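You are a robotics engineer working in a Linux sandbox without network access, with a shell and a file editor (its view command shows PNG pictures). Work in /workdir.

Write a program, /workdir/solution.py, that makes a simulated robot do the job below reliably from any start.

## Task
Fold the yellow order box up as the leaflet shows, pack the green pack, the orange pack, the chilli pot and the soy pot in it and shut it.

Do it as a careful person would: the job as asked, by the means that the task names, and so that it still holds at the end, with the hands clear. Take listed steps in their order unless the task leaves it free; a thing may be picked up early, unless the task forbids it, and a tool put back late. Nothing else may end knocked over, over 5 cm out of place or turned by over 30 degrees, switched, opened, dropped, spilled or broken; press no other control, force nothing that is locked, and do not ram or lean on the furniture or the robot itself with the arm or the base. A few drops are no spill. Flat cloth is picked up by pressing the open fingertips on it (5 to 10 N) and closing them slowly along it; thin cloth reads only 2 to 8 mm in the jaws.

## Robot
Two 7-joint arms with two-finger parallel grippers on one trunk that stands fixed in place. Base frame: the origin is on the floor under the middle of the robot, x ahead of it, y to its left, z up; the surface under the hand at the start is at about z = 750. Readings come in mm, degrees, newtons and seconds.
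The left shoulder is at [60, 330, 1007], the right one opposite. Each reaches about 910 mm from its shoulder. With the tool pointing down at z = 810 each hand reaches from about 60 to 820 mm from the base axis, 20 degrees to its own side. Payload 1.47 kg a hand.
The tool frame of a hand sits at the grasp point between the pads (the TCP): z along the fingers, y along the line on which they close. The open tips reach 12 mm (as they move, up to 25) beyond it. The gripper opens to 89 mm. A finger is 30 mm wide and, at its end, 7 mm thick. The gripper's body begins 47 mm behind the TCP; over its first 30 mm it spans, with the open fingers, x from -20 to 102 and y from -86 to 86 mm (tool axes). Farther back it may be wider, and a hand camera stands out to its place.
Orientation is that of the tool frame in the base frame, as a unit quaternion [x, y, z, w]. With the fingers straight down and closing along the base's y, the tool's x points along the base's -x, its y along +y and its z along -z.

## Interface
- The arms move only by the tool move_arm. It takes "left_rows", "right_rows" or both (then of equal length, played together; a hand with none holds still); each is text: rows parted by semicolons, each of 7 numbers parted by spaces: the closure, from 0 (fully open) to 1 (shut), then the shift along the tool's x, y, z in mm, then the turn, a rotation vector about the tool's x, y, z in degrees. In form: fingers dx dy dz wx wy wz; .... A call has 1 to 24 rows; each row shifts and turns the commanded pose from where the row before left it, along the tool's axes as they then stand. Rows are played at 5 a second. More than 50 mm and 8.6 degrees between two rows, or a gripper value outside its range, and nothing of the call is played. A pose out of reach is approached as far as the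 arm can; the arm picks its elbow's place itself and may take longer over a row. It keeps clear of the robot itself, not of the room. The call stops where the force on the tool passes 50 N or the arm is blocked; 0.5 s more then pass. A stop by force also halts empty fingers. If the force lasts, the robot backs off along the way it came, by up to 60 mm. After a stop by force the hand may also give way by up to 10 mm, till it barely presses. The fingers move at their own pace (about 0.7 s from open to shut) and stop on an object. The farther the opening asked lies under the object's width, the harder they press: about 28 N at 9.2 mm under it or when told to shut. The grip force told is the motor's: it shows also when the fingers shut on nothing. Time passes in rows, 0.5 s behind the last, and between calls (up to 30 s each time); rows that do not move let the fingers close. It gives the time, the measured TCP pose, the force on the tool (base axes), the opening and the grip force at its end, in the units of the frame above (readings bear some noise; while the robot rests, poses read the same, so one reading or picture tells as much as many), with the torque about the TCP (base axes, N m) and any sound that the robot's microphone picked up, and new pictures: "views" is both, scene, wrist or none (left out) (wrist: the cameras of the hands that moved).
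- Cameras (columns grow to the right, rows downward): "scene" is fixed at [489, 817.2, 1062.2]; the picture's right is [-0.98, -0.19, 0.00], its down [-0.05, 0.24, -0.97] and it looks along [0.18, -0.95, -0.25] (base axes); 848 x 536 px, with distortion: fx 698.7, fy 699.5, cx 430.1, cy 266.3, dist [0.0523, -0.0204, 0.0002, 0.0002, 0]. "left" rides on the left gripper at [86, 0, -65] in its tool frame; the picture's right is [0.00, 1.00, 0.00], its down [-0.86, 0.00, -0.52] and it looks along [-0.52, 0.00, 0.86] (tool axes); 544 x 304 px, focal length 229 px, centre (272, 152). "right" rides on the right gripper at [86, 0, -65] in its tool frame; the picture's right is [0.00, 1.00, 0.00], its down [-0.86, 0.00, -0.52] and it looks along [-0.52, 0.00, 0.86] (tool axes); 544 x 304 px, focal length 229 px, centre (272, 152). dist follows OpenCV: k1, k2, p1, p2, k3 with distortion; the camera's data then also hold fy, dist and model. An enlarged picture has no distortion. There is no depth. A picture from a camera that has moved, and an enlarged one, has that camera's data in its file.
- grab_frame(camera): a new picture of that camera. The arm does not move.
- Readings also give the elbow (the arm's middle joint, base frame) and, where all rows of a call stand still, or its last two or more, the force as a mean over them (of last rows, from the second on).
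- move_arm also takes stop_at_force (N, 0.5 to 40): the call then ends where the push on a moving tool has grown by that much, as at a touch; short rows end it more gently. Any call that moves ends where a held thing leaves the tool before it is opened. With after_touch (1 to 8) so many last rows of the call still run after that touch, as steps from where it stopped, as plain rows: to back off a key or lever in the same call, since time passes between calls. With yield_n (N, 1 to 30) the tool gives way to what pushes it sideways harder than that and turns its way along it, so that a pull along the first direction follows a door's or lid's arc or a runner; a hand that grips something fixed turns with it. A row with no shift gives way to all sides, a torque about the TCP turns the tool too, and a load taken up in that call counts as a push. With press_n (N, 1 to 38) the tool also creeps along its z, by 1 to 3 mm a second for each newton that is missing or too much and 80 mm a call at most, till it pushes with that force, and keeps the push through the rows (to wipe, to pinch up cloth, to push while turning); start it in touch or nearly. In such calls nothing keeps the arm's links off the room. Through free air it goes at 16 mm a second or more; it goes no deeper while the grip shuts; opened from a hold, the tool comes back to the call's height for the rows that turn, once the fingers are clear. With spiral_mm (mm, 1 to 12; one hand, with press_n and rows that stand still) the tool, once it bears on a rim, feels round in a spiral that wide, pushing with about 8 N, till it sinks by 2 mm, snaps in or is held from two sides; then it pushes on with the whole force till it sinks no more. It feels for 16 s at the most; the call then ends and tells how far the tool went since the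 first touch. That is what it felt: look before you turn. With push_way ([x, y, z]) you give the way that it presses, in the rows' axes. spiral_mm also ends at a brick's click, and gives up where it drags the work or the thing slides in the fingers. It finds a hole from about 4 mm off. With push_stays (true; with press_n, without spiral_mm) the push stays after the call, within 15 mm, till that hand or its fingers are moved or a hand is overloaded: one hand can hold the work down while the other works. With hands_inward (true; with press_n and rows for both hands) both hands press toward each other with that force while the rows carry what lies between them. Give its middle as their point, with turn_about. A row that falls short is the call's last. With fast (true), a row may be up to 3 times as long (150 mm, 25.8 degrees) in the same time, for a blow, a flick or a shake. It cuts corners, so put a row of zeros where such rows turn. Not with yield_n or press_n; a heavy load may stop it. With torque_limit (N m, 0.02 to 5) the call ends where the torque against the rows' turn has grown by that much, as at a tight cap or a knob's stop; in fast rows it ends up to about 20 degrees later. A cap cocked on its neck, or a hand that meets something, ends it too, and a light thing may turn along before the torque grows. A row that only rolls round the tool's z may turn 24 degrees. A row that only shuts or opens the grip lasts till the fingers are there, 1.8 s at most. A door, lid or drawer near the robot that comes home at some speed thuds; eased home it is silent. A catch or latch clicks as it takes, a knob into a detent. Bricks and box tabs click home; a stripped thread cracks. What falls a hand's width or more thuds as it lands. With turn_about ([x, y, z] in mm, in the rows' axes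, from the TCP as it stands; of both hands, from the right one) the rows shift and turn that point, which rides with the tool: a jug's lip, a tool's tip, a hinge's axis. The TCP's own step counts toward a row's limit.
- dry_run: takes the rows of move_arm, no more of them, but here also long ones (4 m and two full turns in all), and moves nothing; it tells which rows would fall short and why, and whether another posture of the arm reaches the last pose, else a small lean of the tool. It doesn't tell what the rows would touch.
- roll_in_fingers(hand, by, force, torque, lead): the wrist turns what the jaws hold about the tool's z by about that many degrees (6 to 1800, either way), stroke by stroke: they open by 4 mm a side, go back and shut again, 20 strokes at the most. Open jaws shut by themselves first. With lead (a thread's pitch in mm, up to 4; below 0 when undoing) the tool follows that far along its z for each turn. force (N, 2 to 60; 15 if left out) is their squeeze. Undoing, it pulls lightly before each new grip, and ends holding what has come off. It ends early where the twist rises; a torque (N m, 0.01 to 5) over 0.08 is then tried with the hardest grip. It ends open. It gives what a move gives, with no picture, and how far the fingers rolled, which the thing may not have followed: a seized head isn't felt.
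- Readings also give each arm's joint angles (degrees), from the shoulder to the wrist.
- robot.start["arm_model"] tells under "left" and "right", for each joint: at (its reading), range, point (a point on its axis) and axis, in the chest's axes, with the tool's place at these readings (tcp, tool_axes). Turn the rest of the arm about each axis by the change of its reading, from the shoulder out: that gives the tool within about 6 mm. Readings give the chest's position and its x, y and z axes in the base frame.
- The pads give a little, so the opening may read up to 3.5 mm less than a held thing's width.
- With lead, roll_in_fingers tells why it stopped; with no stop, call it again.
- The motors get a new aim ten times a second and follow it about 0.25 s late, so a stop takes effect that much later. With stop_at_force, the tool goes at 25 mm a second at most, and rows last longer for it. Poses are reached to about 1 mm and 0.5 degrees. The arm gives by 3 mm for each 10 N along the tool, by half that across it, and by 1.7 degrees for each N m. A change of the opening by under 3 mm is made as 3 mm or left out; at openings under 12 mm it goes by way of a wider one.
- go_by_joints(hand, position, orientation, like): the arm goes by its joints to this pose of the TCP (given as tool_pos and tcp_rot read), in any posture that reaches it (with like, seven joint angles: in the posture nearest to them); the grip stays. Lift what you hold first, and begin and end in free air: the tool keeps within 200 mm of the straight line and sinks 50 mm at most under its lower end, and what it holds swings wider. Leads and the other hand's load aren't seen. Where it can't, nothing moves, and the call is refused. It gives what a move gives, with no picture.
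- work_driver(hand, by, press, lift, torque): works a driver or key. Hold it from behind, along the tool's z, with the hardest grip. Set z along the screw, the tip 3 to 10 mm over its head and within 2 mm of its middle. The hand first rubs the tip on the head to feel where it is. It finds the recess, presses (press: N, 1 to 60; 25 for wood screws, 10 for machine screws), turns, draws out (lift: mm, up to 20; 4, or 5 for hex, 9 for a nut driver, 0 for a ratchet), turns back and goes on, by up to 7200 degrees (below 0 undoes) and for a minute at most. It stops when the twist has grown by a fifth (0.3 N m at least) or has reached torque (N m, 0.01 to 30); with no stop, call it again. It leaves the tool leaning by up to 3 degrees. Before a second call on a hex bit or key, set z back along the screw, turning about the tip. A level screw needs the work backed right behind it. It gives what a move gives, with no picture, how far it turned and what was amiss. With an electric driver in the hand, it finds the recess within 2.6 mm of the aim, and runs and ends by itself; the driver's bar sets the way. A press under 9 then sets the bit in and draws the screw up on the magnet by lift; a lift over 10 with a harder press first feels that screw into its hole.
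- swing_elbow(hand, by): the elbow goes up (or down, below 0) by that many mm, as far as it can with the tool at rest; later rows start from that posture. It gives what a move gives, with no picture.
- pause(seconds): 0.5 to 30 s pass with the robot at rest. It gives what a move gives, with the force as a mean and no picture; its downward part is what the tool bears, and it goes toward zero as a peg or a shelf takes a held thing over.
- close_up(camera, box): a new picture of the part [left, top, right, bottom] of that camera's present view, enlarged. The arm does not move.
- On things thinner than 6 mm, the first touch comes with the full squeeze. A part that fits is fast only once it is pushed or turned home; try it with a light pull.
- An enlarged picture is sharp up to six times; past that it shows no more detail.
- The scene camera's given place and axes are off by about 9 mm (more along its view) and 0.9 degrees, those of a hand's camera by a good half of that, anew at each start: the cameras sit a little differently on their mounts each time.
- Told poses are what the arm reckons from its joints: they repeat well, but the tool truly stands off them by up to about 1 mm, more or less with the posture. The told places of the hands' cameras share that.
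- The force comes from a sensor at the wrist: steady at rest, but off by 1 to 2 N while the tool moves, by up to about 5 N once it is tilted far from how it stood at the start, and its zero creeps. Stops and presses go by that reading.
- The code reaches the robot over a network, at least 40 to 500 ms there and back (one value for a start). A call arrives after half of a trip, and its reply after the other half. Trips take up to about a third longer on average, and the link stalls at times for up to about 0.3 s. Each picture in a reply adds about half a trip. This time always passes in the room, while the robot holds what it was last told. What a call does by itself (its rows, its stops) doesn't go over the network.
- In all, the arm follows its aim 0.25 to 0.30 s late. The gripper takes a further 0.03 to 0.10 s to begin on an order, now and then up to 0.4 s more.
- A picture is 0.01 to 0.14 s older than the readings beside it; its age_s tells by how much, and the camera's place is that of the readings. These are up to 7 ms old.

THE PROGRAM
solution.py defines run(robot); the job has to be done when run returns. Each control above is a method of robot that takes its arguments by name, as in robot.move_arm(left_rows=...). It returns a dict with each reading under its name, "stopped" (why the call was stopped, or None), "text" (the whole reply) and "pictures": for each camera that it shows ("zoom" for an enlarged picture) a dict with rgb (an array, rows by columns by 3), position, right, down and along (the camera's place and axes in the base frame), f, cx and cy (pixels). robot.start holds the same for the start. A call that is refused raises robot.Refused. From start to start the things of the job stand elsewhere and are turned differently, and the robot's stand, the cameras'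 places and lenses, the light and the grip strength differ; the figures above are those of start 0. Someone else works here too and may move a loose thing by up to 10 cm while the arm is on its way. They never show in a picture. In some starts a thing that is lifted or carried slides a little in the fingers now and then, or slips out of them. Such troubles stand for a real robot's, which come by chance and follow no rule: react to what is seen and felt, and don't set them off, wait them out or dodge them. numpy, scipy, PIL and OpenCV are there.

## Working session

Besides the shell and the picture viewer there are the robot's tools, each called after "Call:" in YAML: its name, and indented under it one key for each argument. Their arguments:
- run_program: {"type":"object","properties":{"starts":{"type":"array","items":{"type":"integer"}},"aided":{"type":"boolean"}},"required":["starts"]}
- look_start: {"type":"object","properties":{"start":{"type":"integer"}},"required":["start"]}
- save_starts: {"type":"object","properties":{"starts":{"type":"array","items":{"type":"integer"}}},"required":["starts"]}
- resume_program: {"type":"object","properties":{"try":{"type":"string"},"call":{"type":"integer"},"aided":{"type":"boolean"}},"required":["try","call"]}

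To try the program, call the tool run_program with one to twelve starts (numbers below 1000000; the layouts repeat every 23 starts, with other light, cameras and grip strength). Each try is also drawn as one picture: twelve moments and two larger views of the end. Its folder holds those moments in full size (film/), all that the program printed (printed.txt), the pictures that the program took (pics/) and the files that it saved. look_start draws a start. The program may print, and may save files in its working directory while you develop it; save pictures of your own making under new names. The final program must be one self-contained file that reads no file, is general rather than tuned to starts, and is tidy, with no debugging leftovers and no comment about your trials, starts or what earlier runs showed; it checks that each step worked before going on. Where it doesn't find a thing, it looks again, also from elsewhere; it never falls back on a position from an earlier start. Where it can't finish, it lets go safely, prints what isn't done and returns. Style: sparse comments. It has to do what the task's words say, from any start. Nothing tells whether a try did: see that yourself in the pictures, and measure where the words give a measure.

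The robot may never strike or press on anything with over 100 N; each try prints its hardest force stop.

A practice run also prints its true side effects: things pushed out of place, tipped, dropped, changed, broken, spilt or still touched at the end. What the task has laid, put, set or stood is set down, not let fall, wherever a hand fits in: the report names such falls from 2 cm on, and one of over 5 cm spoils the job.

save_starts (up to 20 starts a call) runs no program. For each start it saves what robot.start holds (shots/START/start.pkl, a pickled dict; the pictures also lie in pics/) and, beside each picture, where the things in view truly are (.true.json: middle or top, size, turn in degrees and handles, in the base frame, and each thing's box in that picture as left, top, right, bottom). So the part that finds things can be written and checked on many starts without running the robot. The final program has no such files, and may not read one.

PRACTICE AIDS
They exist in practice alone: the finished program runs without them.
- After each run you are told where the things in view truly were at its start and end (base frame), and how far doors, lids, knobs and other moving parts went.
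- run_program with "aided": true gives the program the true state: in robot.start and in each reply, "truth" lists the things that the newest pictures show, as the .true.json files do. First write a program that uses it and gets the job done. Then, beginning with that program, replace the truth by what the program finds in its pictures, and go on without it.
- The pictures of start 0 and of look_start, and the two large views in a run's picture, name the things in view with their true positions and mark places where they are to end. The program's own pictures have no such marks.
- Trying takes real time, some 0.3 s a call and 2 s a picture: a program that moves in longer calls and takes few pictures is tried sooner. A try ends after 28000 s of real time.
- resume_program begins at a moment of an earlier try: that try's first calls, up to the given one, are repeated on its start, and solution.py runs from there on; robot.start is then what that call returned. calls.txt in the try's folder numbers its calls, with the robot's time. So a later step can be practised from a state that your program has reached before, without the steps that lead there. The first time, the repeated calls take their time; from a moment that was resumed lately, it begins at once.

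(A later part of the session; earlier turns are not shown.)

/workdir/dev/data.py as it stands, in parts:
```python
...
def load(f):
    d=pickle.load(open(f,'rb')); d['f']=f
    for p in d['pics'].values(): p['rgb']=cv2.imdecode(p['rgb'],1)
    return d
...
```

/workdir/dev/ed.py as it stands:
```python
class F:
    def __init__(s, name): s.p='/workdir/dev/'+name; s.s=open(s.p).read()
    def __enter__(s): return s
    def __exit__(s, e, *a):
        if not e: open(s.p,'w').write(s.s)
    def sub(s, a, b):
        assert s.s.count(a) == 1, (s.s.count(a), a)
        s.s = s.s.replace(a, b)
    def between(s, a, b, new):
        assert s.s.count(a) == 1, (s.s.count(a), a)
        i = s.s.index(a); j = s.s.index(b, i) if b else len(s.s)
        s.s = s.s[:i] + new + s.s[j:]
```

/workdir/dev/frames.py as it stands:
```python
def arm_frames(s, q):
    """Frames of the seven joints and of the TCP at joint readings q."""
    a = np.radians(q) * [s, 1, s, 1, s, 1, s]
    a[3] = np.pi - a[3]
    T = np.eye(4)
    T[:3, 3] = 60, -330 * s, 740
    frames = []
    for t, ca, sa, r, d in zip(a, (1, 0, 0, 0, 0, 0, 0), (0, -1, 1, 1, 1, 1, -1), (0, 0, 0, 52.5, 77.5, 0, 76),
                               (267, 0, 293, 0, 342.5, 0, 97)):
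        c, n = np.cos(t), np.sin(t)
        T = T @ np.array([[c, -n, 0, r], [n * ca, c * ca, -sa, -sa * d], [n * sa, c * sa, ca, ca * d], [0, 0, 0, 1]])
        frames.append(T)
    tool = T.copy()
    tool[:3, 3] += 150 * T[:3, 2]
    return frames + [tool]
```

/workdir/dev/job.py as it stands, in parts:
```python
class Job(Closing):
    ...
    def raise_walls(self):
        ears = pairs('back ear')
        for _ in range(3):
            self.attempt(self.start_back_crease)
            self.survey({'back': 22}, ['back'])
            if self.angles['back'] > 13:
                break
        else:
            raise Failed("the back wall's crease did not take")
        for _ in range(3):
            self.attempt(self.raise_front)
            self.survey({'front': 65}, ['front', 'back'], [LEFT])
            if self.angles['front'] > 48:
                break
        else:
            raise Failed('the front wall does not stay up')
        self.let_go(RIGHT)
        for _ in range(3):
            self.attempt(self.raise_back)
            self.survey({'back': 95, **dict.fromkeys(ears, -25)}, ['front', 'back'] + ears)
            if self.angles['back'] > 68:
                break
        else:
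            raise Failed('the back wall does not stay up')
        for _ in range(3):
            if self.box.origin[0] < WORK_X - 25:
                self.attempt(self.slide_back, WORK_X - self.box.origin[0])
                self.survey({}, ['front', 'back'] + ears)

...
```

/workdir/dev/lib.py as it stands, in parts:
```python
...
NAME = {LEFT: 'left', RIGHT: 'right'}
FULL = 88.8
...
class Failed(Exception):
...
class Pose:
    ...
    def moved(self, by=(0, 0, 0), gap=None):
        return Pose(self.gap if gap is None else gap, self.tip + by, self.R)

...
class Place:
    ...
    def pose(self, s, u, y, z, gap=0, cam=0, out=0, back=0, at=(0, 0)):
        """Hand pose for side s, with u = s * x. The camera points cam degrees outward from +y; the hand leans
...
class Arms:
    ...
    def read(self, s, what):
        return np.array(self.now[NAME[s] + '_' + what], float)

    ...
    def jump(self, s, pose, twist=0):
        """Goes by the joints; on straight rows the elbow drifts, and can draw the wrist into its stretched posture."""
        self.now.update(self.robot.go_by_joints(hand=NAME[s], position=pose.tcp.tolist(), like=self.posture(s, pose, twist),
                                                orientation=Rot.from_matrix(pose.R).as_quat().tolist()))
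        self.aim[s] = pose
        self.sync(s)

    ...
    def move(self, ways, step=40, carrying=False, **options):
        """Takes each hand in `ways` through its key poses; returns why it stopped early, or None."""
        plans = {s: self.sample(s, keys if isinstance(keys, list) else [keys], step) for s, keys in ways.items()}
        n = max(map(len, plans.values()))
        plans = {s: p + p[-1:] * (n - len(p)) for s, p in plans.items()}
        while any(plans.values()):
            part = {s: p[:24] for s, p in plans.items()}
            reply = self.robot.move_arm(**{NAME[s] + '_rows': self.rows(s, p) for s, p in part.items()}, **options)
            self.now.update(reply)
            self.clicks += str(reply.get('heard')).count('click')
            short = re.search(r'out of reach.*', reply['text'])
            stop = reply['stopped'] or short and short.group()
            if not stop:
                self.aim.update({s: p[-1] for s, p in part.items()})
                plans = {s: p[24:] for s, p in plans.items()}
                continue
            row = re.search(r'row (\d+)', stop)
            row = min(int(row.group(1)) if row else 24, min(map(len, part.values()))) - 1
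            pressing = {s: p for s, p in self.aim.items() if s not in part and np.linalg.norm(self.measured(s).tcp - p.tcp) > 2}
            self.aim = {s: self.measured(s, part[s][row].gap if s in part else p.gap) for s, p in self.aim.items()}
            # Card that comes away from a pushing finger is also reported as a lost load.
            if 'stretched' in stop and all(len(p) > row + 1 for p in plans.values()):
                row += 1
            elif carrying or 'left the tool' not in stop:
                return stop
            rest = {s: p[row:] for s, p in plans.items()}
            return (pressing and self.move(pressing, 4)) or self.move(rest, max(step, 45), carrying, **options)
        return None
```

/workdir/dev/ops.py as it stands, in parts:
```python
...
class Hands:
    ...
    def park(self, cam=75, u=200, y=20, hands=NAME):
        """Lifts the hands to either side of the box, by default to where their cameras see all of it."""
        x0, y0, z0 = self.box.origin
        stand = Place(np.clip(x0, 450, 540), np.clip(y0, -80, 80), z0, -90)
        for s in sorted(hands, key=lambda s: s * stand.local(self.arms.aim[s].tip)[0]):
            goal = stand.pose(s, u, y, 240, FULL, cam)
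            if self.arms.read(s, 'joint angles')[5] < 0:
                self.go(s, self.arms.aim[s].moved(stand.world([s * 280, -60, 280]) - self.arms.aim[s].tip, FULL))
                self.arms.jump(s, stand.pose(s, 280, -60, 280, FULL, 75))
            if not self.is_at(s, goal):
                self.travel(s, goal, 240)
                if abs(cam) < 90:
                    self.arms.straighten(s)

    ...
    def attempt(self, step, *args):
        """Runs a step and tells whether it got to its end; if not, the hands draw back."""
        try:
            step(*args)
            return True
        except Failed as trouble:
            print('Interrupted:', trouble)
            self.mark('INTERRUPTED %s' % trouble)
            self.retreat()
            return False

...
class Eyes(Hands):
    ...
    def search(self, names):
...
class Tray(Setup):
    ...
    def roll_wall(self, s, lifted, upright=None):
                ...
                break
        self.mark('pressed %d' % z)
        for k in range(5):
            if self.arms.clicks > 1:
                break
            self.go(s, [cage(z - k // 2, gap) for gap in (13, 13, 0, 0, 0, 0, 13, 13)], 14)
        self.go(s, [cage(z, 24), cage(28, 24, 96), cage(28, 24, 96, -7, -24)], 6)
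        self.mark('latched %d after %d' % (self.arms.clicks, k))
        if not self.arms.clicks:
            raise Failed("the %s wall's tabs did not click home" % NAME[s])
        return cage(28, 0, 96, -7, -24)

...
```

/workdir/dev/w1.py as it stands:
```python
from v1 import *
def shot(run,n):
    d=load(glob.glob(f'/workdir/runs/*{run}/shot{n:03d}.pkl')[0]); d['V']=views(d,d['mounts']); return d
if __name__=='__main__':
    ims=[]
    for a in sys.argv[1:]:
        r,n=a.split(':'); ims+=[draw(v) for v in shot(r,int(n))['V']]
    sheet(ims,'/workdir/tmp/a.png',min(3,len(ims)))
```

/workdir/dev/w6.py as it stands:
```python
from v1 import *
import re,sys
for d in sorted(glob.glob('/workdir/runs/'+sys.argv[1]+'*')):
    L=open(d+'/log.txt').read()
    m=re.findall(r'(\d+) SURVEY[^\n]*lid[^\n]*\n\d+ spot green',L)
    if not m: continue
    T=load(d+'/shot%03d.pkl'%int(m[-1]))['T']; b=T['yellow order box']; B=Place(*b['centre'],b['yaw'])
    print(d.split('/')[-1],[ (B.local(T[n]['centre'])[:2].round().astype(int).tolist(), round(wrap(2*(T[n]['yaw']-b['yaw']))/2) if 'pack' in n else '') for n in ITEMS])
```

```bash
cd /workdir/dev && python3 - <<'E'
import sys; sys.path.insert(0,'.')
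from ed import F
with F('ops.py') as f:
    f.sub("self.arms.jump(s, stand.pose(s, 280, -60, 280, FULL, 75))","self.arms.jump(s, stand.pose(s, 280, 90, 280, FULL, 75))")
    f.sub('''            if self.arms.read(s, 'joint angles')[5] < 0:
''','''            # A wrist that has folded over the other way is turned back well clear of the box.
            if self.arms.read(s, 'joint angles')[5] < 0:
''')
    f.sub('''        if not self.arms.clicks:
            raise Failed("the %s wall's tabs did not click home" % NAME[s])
''','''        if not self.arms.clicks:
            print('No click was heard from the %s wall; a look will tell whether it stays up.' % NAME[s])
''')
    f.sub('''        except Failed as trouble:
            print('Interrupted''','''        except (Failed, self.robot.Refused) as trouble:
            print('Interrupted''')
with F('lib.py') as f:
    f.sub('''            # Card that comes away from a pushing finger is also reported as a lost load.
            if 'stretched' in stop and all(len(p) > row + 1 for p in plans.values()):
                row += 1
            elif''','''            slightly_short = 'stretched' in stop or re.search(r'short by \\d\\.\\d+ mm and \\d\\.', stop)
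            if slightly_short and all(len(p) > row + 1 for p in plans.values()):
                row += 1
            # Card that comes away from a pushing finger is also reported as a lost load.
            elif''')
with F('job.py') as f:
    f.sub("WORK_X - 25","WORK_X - 15")
E
cd ..; ./mkdev; for s in 7 8 9 10 11 13 21; do grep -E '^[0-9]+ (tuck in|lid 72|lid 89|lid pressed)' runs/038_start$s/log.txt | sed 's/| J.*//; s/^[0-9]* //; s/| box//' | tr -s ' \n' ' '; echo; done; cd dev; python3 w6.py 038; grep -h 'NOTE 219' ../runs/038_start9/log.txt; sed -n 216,220p ../runs/038_start9/calls.txt; grep -E '^21[0-9] ' ../runs/038_start9/log.txt | cut -c1-100
```

```text
tuck in: back=91 lid=58 tuck=114 [0 4 0] -0 rF[ 0 -1 3] lid 72: lid=70 tuck=107 [0 4 0] -0 rF[ 1 -1 2] lid 89: lid=87 tuck=92 [ 1 -1 0] -0 rF[0 0 2] lid pressed: lid=91 tuck=88 [ 1 -1 0] -0 rF[ 1 -1 2] 
tuck in: back=91 lid=58 tuck=114 [0 4 0] -0 rF[-2 0 2] lid 72: lid=70 tuck=102 [1 4 0] -0 rF[0 1 2] lid 89: lid=88 tuck=92 [ 1 -2 0] -2 rF[0 0 2] lid pressed: lid=91 tuck=89 [ 1 -2 0] -2 
tuck in: back=91 lid=58 tuck=114 [0 3 0] -0 rF[ 0 -1 2] lid 72: lid=69 [0 0 0] -0 lid 89: lid=88 tuck=92 [ 0 -6 0] -2 lid pressed: lid=91 tuck=88 [ 0 -6 0] -2 
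tuck in: lid=58 back=91 tuck=114 [0 4 0] 0 rF[ 1 -1 2] lid 72: lid=70 tuck=112 [0 2 0] 0 rF[1 1 1] lid 89: lid=88 tuck=92 [ 0 -4 0] -1 rF[ 0 -1 2] lid pressed: lid=91 tuck=88 [ 0 -4 0] -1 
tuck in: back=91 lid=58 tuck=114 [0 3 1] 0 rF[ 0 -2 2] lid 72: lid=68 [-1 -2 1] 0 rF[1 1 2] lid 89: lid=87 tuck=92 [-1 -9 1] -1 rF[1 1 2] lid pressed: lid=91 tuck=89 [-1 -9 1] -1 
tuck in: back=91 lid=58 tuck=114 [0 3 0] -0 rF[ 0 -3 2] lid 72: lid=70 tuck=111 [-1 0 0] -0 lid 89: lid=88 tuck=92 [ 0 -6 0] -1 rF[-1 0 2] lid pressed: lid=91 tuck=88 [ 0 -6 0] -1 
tuck in: back=91 lid=58 tuck=114 [0 3 1] -0 rF[ 0 -2 2] lid 72: lid=70 tuck=106 [0 3 1] -0 lid 89: lid=88 tuck=92 [ 0 -4 1] -0 rF[ 1 -1 1] lid pressed: lid=91 tuck=89 [ 0 -4 1] -0 
NOTE 219 right hand out of reach, approached as far as the arm can: row 10 (row 10: the arm would meet the robot's body; short by 3.0 mm and 0.0 degrees)
216 590.1 s move_arm
217 590.4 s grab_frame
218 592.4 s move_arm
219 595.3 s move_arm
220 595.6 s grab_frame
217 ear pushed: Lfe=84 Rbe=151 | box [1 1 0] -1 lF[-2 -2 14] | J 20,14,21,110 25,111,22,-15 Ry -366 
```

```bash
cd /workdir && python3 - <<'E'
import re,glob
for d in sorted(glob.glob('runs/03[678]*')):
    last={}; out=[]; moved=set()
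    for l in open(d+'/log.txt'):
        m=re.match(r'(\d+) spot (\w+) \w+ ([\d.]+) at \[ *(-?\d+)\. +(-?\d+)\.\] e \[ *(-?\d+)\. +(-?\d+)\.\]',l)
        if m:
            p=(int(m[4])-int(m[6]),int(m[5])-int(m[7])); n=m[2]
            if n in last and n not in moved and max(abs(p[0]-last[n][0]),abs(p[1]-last[n][1]))>14: out.append((m[1],n,last[n],p))
            moved.discard(n); last[n]=p; cur=n
            if float(m[3])<.6: out.append((m[1],n,m[3]))
        if re.match(r'\d+ gripped \d',l): moved.add(cur)
    print(d[5:],out)
E
```

```text
036_start0 [('31', 'green', '0.40'), ('37', 'green', '0.39'), ('94', 'green', '0.35'), ('349', 'chilli', '0.56')]
036_start16 [('292', 'green', '0.58'), ('334', 'chilli', '0.42')]
036_start19 [('78', 'green', '0.42')]
036_start21 [('319', 'orange', '0.39'), ('328', 'orange', '0.17'), ('351', 'orange', '0.43'), ('361', 'orange', '0.12'), ('398', 'orange', '0.16'), ('422', 'orange', '0.39'), ('432', 'orange', '0.13'), ('456', 'orange', '0.43'), ('466', 'orange', '0.15')]
036_start7 []
037_start1 [('303', 'chilli', '0.48')]
037_start2 []
037_start21 []
037_start4 [('328', 'chilli', '0.47')]
037_start5 [('304', 'chilli', '0.43')]
037_start6 [('303', 'green', (476, 337), (513, 398)), ('347', 'chilli', '0.38')]
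037_start7 [('51', 'green', (376, 365), (405, 439))]
037_start8 []
038_start10 [('304', 'chilli', '0.46')]
038_start11 [('344', 'chilli', '0.41')]
038_start12 [('62', 'orange', (604, -354), (612, -430))]
038_start13 [('318', 'chilli', '0.58')]
038_start14 []
038_start15 []
038_start21 []
038_start7 []
038_start8 []
038_start9 [('345', 'chilli', '0.01')]
```

```bash
cd /workdir
./L 038_start9 340 362 | cut -c1-110 | grep -v '^##'; cd dev; python3 w1.py 038_start9:345 038_start11:344 037_start6:347
```

```text
345 spot chilli pot 0.01 at [490. 447.] e [-24. 116.]  tilt 0 z 764
347 spot chilli pot 0.85 at [514. 330.] e [-1. -1.]  tilt 0 z 764
352 gripped 38.9 5.2 | box [1 0 0] 0 | J -12,-11,48,-46 -9,-9,26,-116 -350 z 1262 1272 t 922
355 carried True | box [1 0 0] 0 | J 2,-22,30,-119 -9,-9,26,-116 -350 z 1265 1299 t 931
```

View /workdir/tmp/a.png

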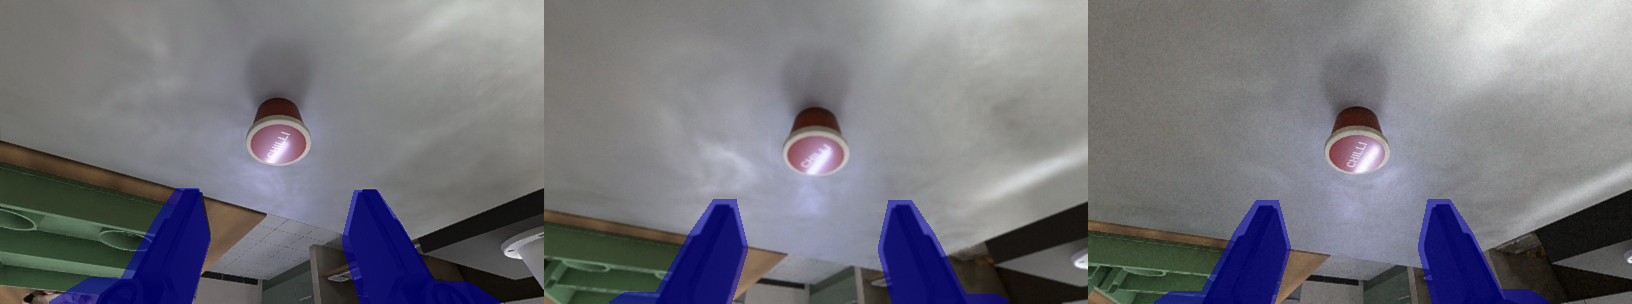

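Call:
run_program:
  starts: [35,37,17,18,20,22,3,25]
  aided: true

```text
start 35: the program ran to its end; ended at 1041 s after 429 calls; force stops 0; side effects: none; picture: runs/039_start35/film.png
truly, at the start (base frame, mm): yellow order box middle [563.0, -90.0, 751.0], turned -109.0 degrees; green pack middle [574.0, 252.0, 764.0], turned -99.0 degrees; yellow order box inside top [567.0, -92.0, 752.0], turned -109.0 degrees; orange pack middle [604.0, -354.0, 764.0], turned -105.0 degrees; chilli pot middle [716.0, 268.0, 764.0], turned -53.0 degrees; soy pot middle [704.0, -352.0, 764.0], turned -103.0 degrees; yellow order box right front ear middle [443.0, -177.0, 751.0], turned to -0.0 degrees (shut 90.0, open 0.0); yellow order box right wall top middle [512.0, -239.0, 751.0], turned to 0.0 degrees (shut 90.0, open 0.0); yellow order box right inner wall middle [502.0, -268.0, 751.0], turned to 0.0 degrees (shut 90.0, open 0.0); yellow order box right outer wall middle [522.0, -210.0, 751.0], turned to -0.0 degrees (shut 90.0, open 0.0); yellow order box front wall middle [481.0, -62.0, 751.0], turned to 0.0 degrees (shut 90.0, open 0.0); yellow order box right back ear middle [604.0, -233.0, 751.0], turned to 0.0 degrees (shut 90.0, open 0.0); yellow order box back wall middle [646.0, -119.0, 751.0], turned to -0.0 degrees (shut 90.0, open 0.0); yellow order box right lid wing middle [692.0, -253.0, 751.0], turned to 0.0 degrees (shut 90.0, open 0.0); yellow order box left front ear middle [522.0, 53.0, 751.0], turned to -0.0 degrees (shut 90.0, open 0.0); yellow order box left outer wall middle [605.0, 30.0, 751.0], turned to -0.0 degrees (shut 90.0, open 0.0)
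truly, at the end (base frame, mm): yellow order box left wall top middle [544.0, 77.0, 808.0], turned to 92.9 degrees (shut 90.0, open 0.0); yellow order box right wall top middle [535.0, -116.0, 808.0], turned to 95.4 degrees (shut 90.0, open 0.0); yellow order box left outer wall middle [544.0, 79.0, 780.0], turned to 89.6 degrees (shut 90.0, open 0.0); yellow order box left lid wing middle [542.0, 66.0, 785.0], turned to 103.2 degrees (shut 90.0, open 0.0); yellow order box right outer wall middle [535.0, -118.0, 780.0], turned to 89.6 degrees (shut 90.0, open 0.0); yellow order box right lid wing middle [534.0, -107.0, 785.0], turned to 95.2 degrees (shut 90.0, open 0.0); yellow order box left inner wall middle [543.0, 74.0, 780.0], turned to 87.3 degrees (shut 90.0, open 0.0); yellow order box right inner wall middle [535.0, -113.0, 780.0], turned to 83.9 degrees (shut 90.0, open 0.0); yellow order box lid middle [539.0, -20.0, 806.0], turned to 90.9 degrees (shut 90.0, open 0.0); yellow order box back wall middle [597.0, -22.0, 780.0], turned to 91.1 degrees (shut 90.0, open 0.0); yellow order box front wall middle [480.0, -17.0, 779.0], turned to 89.3 degrees (shut 90.0, open 0.0)
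truly, parts that move: yellow order box right front ear turns from 90 (shut) to 0 (open) degrees: -0 at the start, -0 to 158.6 on the way, 89.5 at the end; yellow order box right wall top turns from 90 (shut) to 0 (open) degrees: 0 at the start, -0.2 to 102.2 on the way, 95.4 at the end; yellow order box right inner wall turns from 90 (shut) to 0 (open) degrees: 0 at the start, -0.1 to 104.3 on the way, 83.9 at the end; yellow order box right outer wall turns from 90 (shut) to 0 (open) degrees: -0 at the start, -0 to 90.4 on the way, 89.6 at the end; yellow order box front wall turns from 90 (shut) to 0 (open) degrees: 0 at the start, 0 to 133.1 on the way, 89.3 at the end; yellow order box right back ear turns from 90 (shut) to 0 (open) degrees: 0 at the start, -72.6 to 149.1 on the way, 89.5 at the end; yellow order box back wall turns from 90 (shut) to 0 (open) degrees: -0 at the start, -0 to 165.4 on the way, 91.1 at the end; yellow order box right lid wing turns from 90 (shut) to 0 (open) degrees: 0 at the start, 0 to 172 on the way, 95.2 at the end
The box is folded, packed and shut.

start 37: the program ran to its end; ended at 972 s after 404 calls; force stops 0; side effects: none; picture: runs/039_start37/film.png
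truly, at the start (base frame, mm): yellow order box middle [558.0, 54.0, 751.0], turned -106.0 degrees; green pack middle [603.0, 325.0, 764.0], turned -109.0 degrees; yellow order box inside top [562.0, 53.0, 752.0], turned -106.0 degrees; orange pack middle [571.0, -280.0, 764.0], turned -127.0 degrees; chilli pot middle [704.0, 361.0, 764.0], turned -100.0 degrees; soy pot middle [709.0, -263.0, 764.0], turned -94.0 degrees; yellow order box left inner wall middle [608.0, 235.0, 751.0], turned to 0.0 degrees (shut 90.0, open 0.0); yellow order box left wall top middle [600.0, 206.0, 751.0], turned to 0.0 degrees (shut 90.0, open 0.0); yellow order box left front ear middle [508.0, 194.0, 751.0], turned to -0.0 degrees (shut 90.0, open 0.0); yellow order box right front ear middle [443.0, -40.0, 751.0], turned to -0.0 degrees (shut 90.0, open 0.0); yellow order box left outer wall middle [592.0, 176.0, 751.0], turned to -0.0 degrees (shut 90.0, open 0.0); yellow order box right inner wall middle [507.0, -127.0, 751.0], turned to 0.0 degrees (shut 90.0, open 0.0); yellow order box right wall top middle [516.0, -98.0, 751.0], turned to 0.0 degrees (shut 90.0, open 0.0); yellow order box right outer wall middle [524.0, -68.0, 751.0], turned to -0.0 degrees (shut 90.0, open 0.0); yellow order box left back ear middle [673.0, 148.0, 751.0], turned to 0.0 degrees (shut 90.0, open 0.0); yellow order box front wall middle [474.0, 77.0, 751.0], turned to 0.0 degrees (shut 90.0, open 0.0)
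truly, at the end (base frame, mm): yellow order box right wall top middle [533.0, -60.0, 808.0], turned to 86.0 degrees (shut 90.0, open 0.0); yellow order box left wall top middle [542.0, 132.0, 808.0], turned to 95.5 degrees (shut 90.0, open 0.0); yellow order box right outer wall middle [533.0, -62.0, 780.0], turned to 89.5 degrees (shut 90.0, open 0.0); yellow order box right lid wing middle [533.0, -52.0, 785.0], turned to 95.1 degrees (shut 90.0, open 0.0); yellow order box left outer wall middle [543.0, 135.0, 780.0], turned to 89.6 degrees (shut 90.0, open 0.0); yellow order box right inner wall middle [533.0, -57.0, 780.0], turned to 93.3 degrees (shut 90.0, open 0.0); yellow order box left lid wing middle [541.0, 121.0, 785.0], turned to 103.2 degrees (shut 90.0, open 0.0); yellow order box left inner wall middle [542.0, 130.0, 780.0], turned to 83.7 degrees (shut 90.0, open 0.0); yellow order box lid middle [538.0, 36.0, 806.0], turned to 91.2 degrees (shut 90.0, open 0.0); yellow order box back wall middle [596.0, 33.0, 780.0], turned to 90.8 degrees (shut 90.0, open 0.0); yellow order box front wall middle [479.0, 39.0, 779.0], turned to 89.3 degrees (shut 90.0, open 0.0)
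truly, parts that move: yellow order box left inner wall turns from 90 (shut) to 0 (open) degrees: 0 at the start, 0 to 101.4 on the way, 83.7 at the end; yellow order box left wall top turns from 90 (shut) to 0 (open) degrees: 0 at the start, 0 to 103.1 on the way, 95.5 at the end; yellow order box left front ear turns from 90 (shut) to 0 (open) degrees: -0 at the start, -0 to 159 on the way, 89.5 at the end; yellow order box right front ear turns from 90 (shut) to 0 (open) degrees: -0 at the start, -0 to 159.1 on the way, 89.5 at the end; yellow order box left outer wall turns from 90 (shut) to 0 (open) degrees: -0 at the start, -0 to 90.4 on the way, 89.6 at the end; yellow order box right inner wall turns from 90 (shut) to 0 (open) degrees: 0 at the start, -0.2 to 111.9 on the way, 93.3 at the end; yellow order box right wall top turns from 90 (shut) to 0 (open) degrees: 0 at the start, -0.3 to 88 on the way, 86 at the end; yellow order box right outer wall turns from 90 (shut) to 0 (open) degrees: -0 at the start, -0.1 to 90.4 on the way, 89.5 at the end
The box is folded, packed and shut.

start 17: the program ran to its end; ended at 1097 s after 472 calls; force stops 0; side effects: none; picture: runs/039_start17/film.png
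truly, at the start (base frame, mm): yellow order box middle [446.0, -88.0, 751.0], turned -54.0 degrees; green pack middle [423.0, 210.0, 764.0], turned -98.0 degrees; yellow order box inside top [449.0, -86.0, 752.0], turned -54.0 degrees; orange pack middle [433.0, -429.0, 764.0], turned -97.0 degrees; chilli pot middle [581.0, 218.0, 764.0], turned -96.0 degrees; soy pot middle [584.0, -457.0, 764.0], turned -80.0 degrees; yellow order box right front ear middle [448.0, -237.0, 751.0], turned to -0.0 degrees (shut 90.0, open 0.0); yellow order box right inner wall middle [556.0, -241.0, 751.0], turned to 0.0 degrees (shut 90.0, open 0.0); yellow order box right wall top middle [538.0, -216.0, 751.0], turned to 0.0 degrees (shut 90.0, open 0.0); yellow order box right outer wall middle [520.0, -191.0, 751.0], turned to -0.0 degrees (shut 90.0, open 0.0); yellow order box front wall middle [375.0, -139.0, 751.0], turned to 0.0 degrees (shut 90.0, open 0.0); yellow order box right back ear middle [586.0, -137.0, 751.0], turned to 0.0 degrees (shut 90.0, open 0.0); yellow order box left wall top middle [353.0, 40.0, 751.0], turned to 0.0 degrees (shut 90.0, open 0.0); yellow order box left outer wall middle [371.0, 15.0, 751.0], turned to -0.0 degrees (shut 90.0, open 0.0); yellow order box left inner wall middle [336.0, 64.0, 751.0], turned to 0.0 degrees (shut 90.0, open 0.0); yellow order box left back ear middle [444.0, 61.0, 751.0], turned to 0.0 degrees (shut 90.0, open 0.0)
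truly, at the end (base frame, mm): yellow order box right wall top middle [486.0, -112.0, 808.0], turned to 86.9 degrees (shut 90.0, open 0.0); yellow order box left wall top middle [483.0, 80.0, 808.0], turned to 88.6 degrees (shut 90.0, open 0.0); yellow order box right outer wall middle [486.0, -115.0, 780.0], turned to 89.5 degrees (shut 90.0, open 0.0); yellow order box right lid wing middle [485.0, -104.0, 785.0], turned to 94.9 degrees (shut 90.0, open 0.0); yellow order box left outer wall middle [483.0, 82.0, 780.0], turned to 89.5 degrees (shut 90.0, open 0.0); yellow order box right inner wall middle [486.0, -109.0, 780.0], turned to 92.4 degrees (shut 90.0, open 0.0); yellow order box left lid wing middle [482.0, 69.0, 785.0], turned to 103.2 degrees (shut 90.0, open 0.0); yellow order box left inner wall middle [483.0, 77.0, 780.0], turned to 90.7 degrees (shut 90.0, open 0.0); yellow order box left front ear middle [450.0, 79.0, 778.0], turned to 89.5 degrees (shut 90.0, open 0.0); yellow order box lid middle [484.0, -16.0, 806.0], turned to 90.8 degrees (shut 90.0, open 0.0); yellow order box back wall middle [542.0, -15.0, 780.0], turned to 91.3 degrees (shut 90.0, open 0.0); yellow order box front wall middle [426.0, -17.0, 779.0], turned to 89.2 degrees (shut 90.0, open 0.0); yellow order box tuck flap middle [428.0, -17.0, 778.0], turned to 88.8 degrees (shut 90.0, open 0.0); box leaflet middle [870.0, -91.0, 883.0], turned -83.0 degrees
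truly, parts that move: yellow order box right front ear turns from 90 (shut) to 0 (open) degrees: -0 at the start, -0 to 158.5 on the way, 89.5 at the end; yellow order box right inner wall turns from 90 (shut) to 0 (open) degrees: 0 at the start, -0.1 to 115.3 on the way, 92.4 at the end; yellow order box right wall top turns from 90 (shut) to 0 (open) degrees: 0 at the start, -0.3 to 88.8 on the way, 86.9 at the end; yellow order box right outer wall turns from 90 (shut) to 0 (open) degrees: -0 at the start, -0 to 90.4 on the way, 89.5 at the end; yellow order box front wall turns from 90 (shut) to 0 (open) degrees: 0 at the start, 0 to 134.8 on the way, 89.2 at the end; yellow order box right back ear turns from 90 (shut) to 0 (open) degrees: 0 at the start, -56.5 to 148.9 on the way, 89.5 at the end; yellow order box left wall top turns from 90 (shut) to 0 (open) degrees: 0 at the start, 0 to 103.6 on the way, 88.6 at the end; yellow order box left outer wall turns from 90 (shut) to 0 (open) degrees: -0 at the start, -0 to 90.4 on the way, 89.5 at the end
The box is folded, packed and shut.

start 18: the program ran to its end; ended at 1073 s after 435 calls; force stops 0; side effects: none; picture: runs/039_start18/film.png
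truly, at the start (base frame, mm): yellow order box middle [574.0, -153.0, 751.0], turned -88.0 degrees; green pack middle [541.0, 204.0, 764.0], turned -86.0 degrees; yellow order box inside top [578.0, -153.0, 752.0], turned -88.0 degrees; orange pack middle [528.0, -431.0, 764.0], turned -101.0 degrees; chilli pot middle [645.0, 212.0, 764.0], turned -77.0 degrees; soy pot middle [687.0, -407.0, 764.0], turned -111.0 degrees; yellow order box right front ear middle [494.0, -278.0, 751.0], turned to -0.0 degrees (shut 90.0, open 0.0); yellow order box left front ear middle [484.0, -35.0, 751.0], turned to -0.0 degrees (shut 90.0, open 0.0); yellow order box front wall middle [488.0, -156.0, 751.0], turned to 0.0 degrees (shut 90.0, open 0.0); yellow order box right outer wall middle [580.0, -280.0, 751.0], turned to -0.0 degrees (shut 90.0, open 0.0); yellow order box right wall top middle [581.0, -310.0, 751.0], turned to 0.0 degrees (shut 90.0, open 0.0); yellow order box right inner wall middle [582.0, -341.0, 751.0], turned to 0.0 degrees (shut 90.0, open 0.0); yellow order box left inner wall middle [567.0, 35.0, 751.0], turned to 0.0 degrees (shut 90.0, open 0.0); yellow order box left wall top middle [568.0, 5.0, 751.0], turned to 0.0 degrees (shut 90.0, open 0.0); yellow order box left outer wall middle [569.0, -26.0, 751.0], turned to -0.0 degrees (shut 90.0, open 0.0); yellow order box right back ear middle [665.0, -271.0, 751.0], turned to 0.0 degrees (shut 90.0, open 0.0)
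truly, at the end (base frame, mm): yellow order box left wall top middle [494.0, 77.0, 808.0], turned to 88.2 degrees (shut 90.0, open 0.0); yellow order box right wall top middle [488.0, -116.0, 808.0], turned to 89.3 degrees (shut 90.0, open 0.0); yellow order box left outer wall middle [494.0, 79.0, 780.0], turned to 89.5 degrees (shut 90.0, open 0.0); yellow order box right outer wall middle [488.0, -118.0, 780.0], turned to 89.5 degrees (shut 90.0, open 0.0); yellow order box right lid wing middle [488.0, -105.0, 785.0], turned to 102.8 degrees (shut 90.0, open 0.0); yellow order box left lid wing middle [493.0, 65.0, 785.0], turned to 103.2 degrees (shut 90.0, open 0.0); yellow order box right inner wall middle [488.0, -113.0, 780.0], turned to 90.5 degrees (shut 90.0, open 0.0); yellow order box left inner wall middle [494.0, 74.0, 780.0], turned to 91.0 degrees (shut 90.0, open 0.0); yellow order box lid middle [491.0, -20.0, 806.0], turned to 91.0 degrees (shut 90.0, open 0.0); yellow order box back wall middle [549.0, -21.0, 780.0], turned to 91.0 degrees (shut 90.0, open 0.0); yellow order box front wall middle [433.0, -18.0, 779.0], turned to 89.3 degrees (shut 90.0, open 0.0)
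truly, parts that move: yellow order box right front ear turns from 90 (shut) to 0 (open) degrees: -0 at the start, -0 to 158.4 on the way, 89.5 at the end; yellow order box left front ear turns from 90 (shut) to 0 (open) degrees: -0 at the start, -0 to 158.7 on the way, 89.5 at the end; yellow order box front wall turns from 90 (shut) to 0 (open) degrees: 0 at the start, 0 to 134.6 on the way, 89.3 at the end; yellow order box right outer wall turns from 90 (shut) to 0 (open) degrees: -0 at the start, -0.1 to 90.4 on the way, 89.5 at the end; yellow order box right wall top turns from 90 (shut) to 0 (open) degrees: 0 at the start, -0.2 to 100.9 on the way, 89.3 at the end; yellow order box right inner wall turns from 90 (shut) to 0 (open) degrees: 0 at the start, -0.1 to 92.3 on the way, 90.5 at the end; yellow order box left inner wall turns from 90 (shut) to 0 (open) degrees: 0 at the start, 0 to 92.2 on the way, 91 at the end; yellow order box left wall top turns from 90 (shut) to 0 (open) degrees: 0 at the start, 0 to 103.1 on the way, 88.2 at the end
The box is folded, packed and shut.

start 20: the program ran to its end; ended at 979 s after 414 calls; force stops 0; side effects: chilli pot was let fall 3 cm into its place; picture: runs/039_start20/film.png
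truly, at the start (base frame, mm): yellow order box middle [457.0, -72.0, 751.0], turned -111.0 degrees; green pack middle [479.0, 317.0, 764.0], turned -115.0 degrees; yellow order box inside top [461.0, -73.0, 752.0], turned -111.0 degrees; orange pack middle [502.0, -327.0, 764.0], turned -71.0 degrees; chilli pot middle [630.0, 297.0, 764.0], turned -119.0 degrees; soy pot middle [641.0, -343.0, 764.0], turned -115.0 degrees; yellow order box left front ear middle [420.0, 73.0, 751.0], turned to -0.0 degrees (shut 90.0, open 0.0); yellow order box left inner wall middle [524.0, 104.0, 751.0], turned to 0.0 degrees (shut 90.0, open 0.0); yellow order box right back ear middle [493.0, -216.0, 751.0], turned to 0.0 degrees (shut 90.0, open 0.0); yellow order box left wall top middle [513.0, 76.0, 751.0], turned to 0.0 degrees (shut 90.0, open 0.0); yellow order box right inner wall middle [390.0, -247.0, 751.0], turned to 0.0 degrees (shut 90.0, open 0.0); yellow order box right wall top middle [401.0, -219.0, 751.0], turned to 0.0 degrees (shut 90.0, open 0.0); yellow order box right outer wall middle [412.0, -190.0, 751.0], turned to -0.0 degrees (shut 90.0, open 0.0); yellow order box left outer wall middle [502.0, 47.0, 751.0], turned to -0.0 degrees (shut 90.0, open 0.0); yellow order box right lid wing middle [581.0, -238.0, 751.0], turned to 0.0 degrees (shut 90.0, open 0.0); yellow order box right front ear middle [334.0, -155.0, 751.0], turned to -0.0 degrees (shut 90.0, open 0.0)
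truly, at the end (base frame, mm): yellow order box middle [475.0, -13.0, 751.0], turned -91.0 degrees; green pack middle [480.0, 43.0, 766.0], turned 89.0 degrees; yellow order box inside top [479.0, -13.0, 752.0], turned -91.0 degrees; orange pack middle [478.0, -69.0, 766.0], turned 89.0 degrees; chilli pot middle [448.0, 41.0, 799.0], turned 158.0 degrees; soy pot middle [641.0, -343.0, 764.0], turned -115.0 degrees; yellow order box right lid wing middle [532.0, -125.0, 867.0], turned to 0.1 degrees (shut 90.0, open 0.0); yellow order box left lid wing middle [536.0, 98.0, 867.0], turned to 0.0 degrees (shut 90.0, open 0.0); yellow order box tuck flap middle [534.0, -14.0, 948.0], turned to 0.5 degrees (shut 90.0, open 0.0); yellow order box left wall top middle [476.0, 84.0, 808.0], turned to 95.6 degrees (shut 90.0, open 0.0); yellow order box right wall top middle [473.0, -109.0, 808.0], turned to 86.9 degrees (shut 90.0, open 0.0); yellow order box left outer wall middle [476.0, 86.0, 780.0], turned to 89.5 degrees (shut 90.0, open 0.0); yellow order box lid middle [534.0, -14.0, 865.0], turned to 0.7 degrees (shut 90.0, open 0.0); yellow order box right outer wall middle [473.0, -111.0, 780.0], turned to 89.5 degrees (shut 90.0, open 0.0); yellow order box left back ear middle [509.0, 83.0, 778.0], turned to 89.5 degrees (shut 90.0, open 0.0); yellow order box left inner wall middle [476.0, 81.0, 780.0], turned to 83.7 degrees (shut 90.0, open 0.0)
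truly, parts that move: yellow order box left front ear turns from 90 (shut) to 0 (open) degrees: -0 at the start, -0.1 to 159.4 on the way, 89.5 at the end; yellow order box left inner wall turns from 90 (shut) to 0 (open) degrees: 0 at the start, 0 to 100.5 on the way, 83.7 at the end; yellow order box right back ear turns from 90 (shut) to 0 (open) degrees: 0 at the start, -54.6 to 147.4 on the way, 89.5 at the end; yellow order box left wall top turns from 90 (shut) to 0 (open) degrees: 0 at the start, 0 to 103.3 on the way, 95.6 at the end; yellow order box right inner wall turns from 90 (shut) to 0 (open) degrees: 0 at the start, -0.1 to 114.6 on the way, 92.3 at the end; yellow order box right wall top turns from 90 (shut) to 0 (open) degrees: 0 at the start, -0.3 to 88.3 on the way, 86.9 at the end; yellow order box right outer wall turns from 90 (shut) to 0 (open) degrees: -0 at the start, -0 to 90.4 on the way, 89.5 at the end; yellow order box left outer wall turns from 90 (shut) to 0 (open) degrees: -0 at the start, -0 to 90.4 on the way, 89.5 at the end
Stopped: the chilli pot did not come to lie in its place. Not done: packing; folding the lid's flaps; shutting the lid; .

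start 22: the program ran to its end; ended at 1075 s after 461 calls; force stops 0; side effects: none; picture: runs/039_start22/film.png
truly, at the start (base frame, mm): yellow order box middle [463.0, -1.0, 751.0], turned -111.0 degrees; green pack middle [452.0, 323.0, 764.0], turned -84.0 degrees; yellow order box inside top [467.0, -3.0, 752.0], turned -111.0 degrees; orange pack middle [463.0, -267.0, 764.0], turned -111.0 degrees; chilli pot middle [569.0, 319.0, 764.0], turned -111.0 degrees; soy pot middle [554.0, -258.0, 764.0], turned -84.0 degrees; yellow order box left front ear middle [426.0, 143.0, 751.0], turned to -0.0 degrees (shut 90.0, open 0.0); yellow order box left wall top middle [519.0, 146.0, 751.0], turned to 0.0 degrees (shut 90.0, open 0.0); yellow order box left outer wall middle [508.0, 117.0, 751.0], turned to -0.0 degrees (shut 90.0, open 0.0); yellow order box left inner wall middle [529.0, 175.0, 751.0], turned to 0.0 degrees (shut 90.0, open 0.0); yellow order box front wall middle [382.0, 29.0, 751.0], turned to 0.0 degrees (shut 90.0, open 0.0); yellow order box left back ear middle [586.0, 83.0, 751.0], turned to 0.0 degrees (shut 90.0, open 0.0); yellow order box right inner wall middle [397.0, -178.0, 751.0], turned to 0.0 degrees (shut 90.0, open 0.0); yellow order box right wall top middle [408.0, -149.0, 751.0], turned to 0.0 degrees (shut 90.0, open 0.0); yellow order box right outer wall middle [419.0, -120.0, 751.0], turned to -0.0 degrees (shut 90.0, open 0.0); yellow order box right back ear middle [501.0, -145.0, 751.0], turned to 0.0 degrees (shut 90.0, open 0.0)
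truly, at the end (base frame, mm): yellow order box left wall top middle [479.0, 127.0, 808.0], turned to 88.7 degrees (shut 90.0, open 0.0); yellow order box right wall top middle [485.0, -66.0, 808.0], turned to 86.2 degrees (shut 90.0, open 0.0); yellow order box left outer wall middle [479.0, 129.0, 780.0], turned to 89.5 degrees (shut 90.0, open 0.0); yellow order box left lid wing middle [478.0, 115.0, 785.0], turned to 103.2 degrees (shut 90.0, open 0.0); yellow order box left inner wall middle [480.0, 124.0, 780.0], turned to 90.6 degrees (shut 90.0, open 0.0); yellow order box right outer wall middle [485.0, -68.0, 780.0], turned to 89.5 degrees (shut 90.0, open 0.0); yellow order box right lid wing middle [484.0, -55.0, 785.0], turned to 102.8 degrees (shut 90.0, open 0.0); yellow order box right inner wall middle [485.0, -63.0, 780.0], turned to 93.1 degrees (shut 90.0, open 0.0); yellow order box lid middle [482.0, 30.0, 806.0], turned to 90.9 degrees (shut 90.0, open 0.0); yellow order box back wall middle [540.0, 32.0, 780.0], turned to 91.2 degrees (shut 90.0, open 0.0); yellow order box front wall middle [424.0, 29.0, 779.0], turned to 89.2 degrees (shut 90.0, open 0.0)
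truly, parts that move: yellow order box left front ear turns from 90 (shut) to 0 (open) degrees: -0 at the start, -0.1 to 159 on the way, 89.5 at the end; yellow order box left wall top turns from 90 (shut) to 0 (open) degrees: 0 at the start, 0 to 103.5 on the way, 88.7 at the end; yellow order box left outer wall turns from 90 (shut) to 0 (open) degrees: -0 at the start, -0 to 90.4 on the way, 89.5 at the end; yellow order box left inner wall turns from 90 (shut) to 0 (open) degrees: 0 at the start, 0 to 91.8 on the way, 90.6 at the end; yellow order box front wall turns from 90 (shut) to 0 (open) degrees: 0 at the start, 0 to 136.6 on the way, 89.2 at the end; yellow order box left back ear turns from 90 (shut) to 0 (open) degrees: 0 at the start, -56.2 to 148.6 on the way, 89.5 at the end; yellow order box right inner wall turns from 90 (shut) to 0 (open) degrees: 0 at the start, 0 to 118.2 on the way, 93.1 at the end; yellow order box right wall top turns from 90 (shut) to 0 (open) degrees: 0 at the start, -0.3 to 88.8 on the way, 86.2 at the end
The box is folded, packed and shut.

start 3: the program ran to its end; ended at 942 s after 417 calls; force stops 0; side effects: none; picture: runs/039_start3/film.png
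truly, at the start (base frame, mm): yellow order box middle [479.0, 8.0, 751.0], turned -119.0 degrees; green pack middle [441.0, 305.0, 764.0], turned -61.0 degrees; yellow order box inside top [483.0, 6.0, 752.0], turned -119.0 degrees; orange pack middle [426.0, -329.0, 764.0], turned -90.0 degrees; chilli pot middle [536.0, 291.0, 764.0], turned -81.0 degrees; soy pot middle [560.0, -303.0, 764.0], turned -79.0 degrees; yellow order box right wall top middle [402.0, -130.0, 751.0], turned to 0.0 degrees (shut 90.0, open 0.0); yellow order box right inner wall middle [387.0, -156.0, 751.0], turned to 0.0 degrees (shut 90.0, open 0.0); yellow order box right outer wall middle [417.0, -103.0, 751.0], turned to -0.0 degrees (shut 90.0, open 0.0); yellow order box right back ear middle [494.0, -140.0, 751.0], turned to 0.0 degrees (shut 90.0, open 0.0); yellow order box left front ear middle [464.0, 156.0, 751.0], turned to -0.0 degrees (shut 90.0, open 0.0); yellow order box front wall middle [403.0, 50.0, 751.0], turned to 0.0 degrees (shut 90.0, open 0.0); yellow order box left outer wall middle [541.0, 119.0, 751.0], turned to -0.0 degrees (shut 90.0, open 0.0); yellow order box right front ear middle [345.0, -56.0, 751.0], turned to -0.0 degrees (shut 90.0, open 0.0); yellow order box right lid wing middle [577.0, -175.0, 751.0], turned to 0.0 degrees (shut 90.0, open 0.0); yellow order box left wall top middle [556.0, 146.0, 751.0], turned to 0.0 degrees (shut 90.0, open 0.0)
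truly, at the end (base frame, mm): yellow order box middle [483.0, -6.0, 751.0], turned -89.0 degrees; green pack middle [486.0, 51.0, 766.0], turned 91.0 degrees; yellow order box inside top [487.0, -6.0, 752.0], turned -89.0 degrees; orange pack middle [491.0, -62.0, 766.0], turned 91.0 degrees; chilli pot middle [512.0, -6.0, 766.0], turned 157.0 degrees; soy pot middle [537.0, -351.0, 768.0], turned -37.0 degrees; yellow order box left lid wing middle [540.0, 107.0, 867.0], turned to 0.0 degrees (shut 90.0, open 0.0); yellow order box right lid wing middle [545.0, -116.0, 867.0], turned to 0.1 degrees (shut 90.0, open 0.0); yellow order box tuck flap middle [543.0, -5.0, 948.0], turned to 0.4 degrees (shut 90.0, open 0.0); yellow order box right wall top middle [485.0, -102.0, 808.0], turned to 87.0 degrees (shut 90.0, open 0.0); yellow order box left wall top middle [481.0, 90.0, 808.0], turned to 90.0 degrees (shut 90.0, open 0.0); yellow order box right outer wall middle [485.0, -104.0, 780.0], turned to 89.5 degrees (shut 90.0, open 0.0); yellow order box lid middle [543.0, -5.0, 865.0], turned to 0.8 degrees (shut 90.0, open 0.0); yellow order box right inner wall middle [485.0, -99.0, 780.0], turned to 92.3 degrees (shut 90.0, open 0.0); yellow order box right back ear middle [518.0, -101.0, 778.0], turned to 89.5 degrees (shut 90.0, open 0.0); yellow order box left outer wall middle [481.0, 93.0, 780.0], turned to 89.6 degrees (shut 90.0, open 0.0)
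truly, parts that move: yellow order box right wall top turns from 90 (shut) to 0 (open) degrees: 0 at the start, -0.3 to 88.3 on the way, 87 at the end; yellow order box right inner wall turns from 90 (shut) to 0 (open) degrees: 0 at the start, -0.1 to 116.6 on the way, 92.3 at the end; yellow order box right outer wall turns from 90 (shut) to 0 (open) degrees: -0 at the start, -0 to 90.4 on the way, 89.5 at the end; yellow order box right back ear turns from 90 (shut) to 0 (open) degrees: 0 at the start, -54.5 to 149 on the way, 89.5 at the end; yellow order box left front ear turns from 90 (shut) to 0 (open) degrees: -0 at the start, -0.1 to 159 on the way, 89.5 at the end; yellow order box front wall turns from 90 (shut) to 0 (open) degrees: 0 at the start, 0 to 136.4 on the way, 89.2 at the end; yellow order box left outer wall turns from 90 (shut) to 0 (open) degrees: -0 at the start, -0 to 90.4 on the way, 89.6 at the end; yellow order box right front ear turns from 90 (shut) to 0 (open) degrees: -0 at the start, -0.1 to 158.9 on the way, 89.5 at the end
Stopped: not found: the soy pot. Not done: packing; folding the lid's flaps; shutting the lid; .

start 25: the program ran to its end; ended at 1095 s after 445 calls; force stops 0; side effects: none; picture: runs/039_start25/film.png
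truly, at the start (base frame, mm): yellow order box middle [578.0, 7.0, 751.0], turned -72.0 degrees; green pack middle [574.0, 370.0, 764.0], turned -93.0 degrees; yellow order box inside top [581.0, 9.0, 752.0], turned -72.0 degrees; orange pack middle [572.0, -253.0, 764.0], turned -82.0 degrees; chilli pot middle [687.0, 326.0, 764.0], turned -64.0 degrees; soy pot middle [707.0, -308.0, 764.0], turned -113.0 degrees; yellow order box right front ear middle [535.0, -135.0, 751.0], turned to -0.0 degrees (shut 90.0, open 0.0); yellow order box left inner wall middle [518.0, 186.0, 751.0], turned to 0.0 degrees (shut 90.0, open 0.0); yellow order box left front ear middle [458.0, 96.0, 751.0], turned to -0.0 degrees (shut 90.0, open 0.0); yellow order box left wall top middle [528.0, 157.0, 751.0], turned to 0.0 degrees (shut 90.0, open 0.0); yellow order box front wall middle [495.0, -20.0, 751.0], turned to 0.0 degrees (shut 90.0, open 0.0); yellow order box left outer wall middle [538.0, 128.0, 751.0], turned to -0.0 degrees (shut 90.0, open 0.0); yellow order box right wall top middle [627.0, -142.0, 751.0], turned to 0.0 degrees (shut 90.0, open 0.0); yellow order box right outer wall middle [617.0, -113.0, 751.0], turned to -0.0 degrees (shut 90.0, open 0.0); yellow order box right inner wall middle [637.0, -171.0, 751.0], turned to 0.0 degrees (shut 90.0, open 0.0); yellow order box left back ear middle [620.0, 150.0, 751.0], turned to 0.0 degrees (shut 90.0, open 0.0)
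truly, at the end (base frame, mm): yellow order box right wall top middle [537.0, -61.0, 808.0], turned to 87.5 degrees (shut 90.0, open 0.0); yellow order box left wall top middle [546.0, 131.0, 808.0], turned to 93.7 degrees (shut 90.0, open 0.0); yellow order box right outer wall middle [537.0, -64.0, 780.0], turned to 89.5 degrees (shut 90.0, open 0.0); yellow order box right lid wing middle [536.0, -53.0, 785.0], turned to 95.7 degrees (shut 90.0, open 0.0); yellow order box right inner wall middle [537.0, -59.0, 780.0], turned to 91.8 degrees (shut 90.0, open 0.0); yellow order box left outer wall middle [546.0, 133.0, 780.0], turned to 89.6 degrees (shut 90.0, open 0.0); yellow order box left lid wing middle [544.0, 120.0, 785.0], turned to 103.2 degrees (shut 90.0, open 0.0); yellow order box left inner wall middle [546.0, 128.0, 780.0], turned to 86.4 degrees (shut 90.0, open 0.0); yellow order box lid middle [542.0, 35.0, 806.0], turned to 91.3 degrees (shut 90.0, open 0.0); yellow order box back wall middle [599.0, 32.0, 780.0], turned to 90.7 degrees (shut 90.0, open 0.0); yellow order box front wall middle [483.0, 37.0, 779.0], turned to 89.3 degrees (shut 90.0, open 0.0); yellow order box tuck flap middle [485.0, 37.0, 778.0], turned to 88.2 degrees (shut 90.0, open 0.0)
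truly, parts that move: yellow order box right front ear turns from 90 (shut) to 0 (open) degrees: -0 at the start, -0 to 157.9 on the way, 89.5 at the end; yellow order box left inner wall turns from 90 (shut) to 0 (open) degrees: 0 at the start, 0 to 101.2 on the way, 86.4 at the end; yellow order box left front ear turns from 90 (shut) to 0 (open) degrees: -0 at the start, -0 to 158.1 on the way, 89.5 at the end; yellow order box left wall top turns from 90 (shut) to 0 (open) degrees: 0 at the start, 0 to 102.7 on the way, 93.7 at the end; yellow order box front wall turns from 90 (shut) to 0 (open) degrees: 0 at the start, 0 to 135.1 on the way, 89.3 at the end; yellow order box left outer wall turns from 90 (shut) to 0 (open) degrees: -0 at the start, -0.1 to 90.4 on the way, 89.6 at the end; yellow order box right wall top turns from 90 (shut) to 0 (open) degrees: 0 at the start, -0.3 to 88.8 on the way, 87.5 at the end; yellow order box right outer wall turns from 90 (shut) to 0 (open) degrees: -0 at the start, -0 to 90.4 on the way, 89.5 at the end
The box is folded, packed and shut.
```

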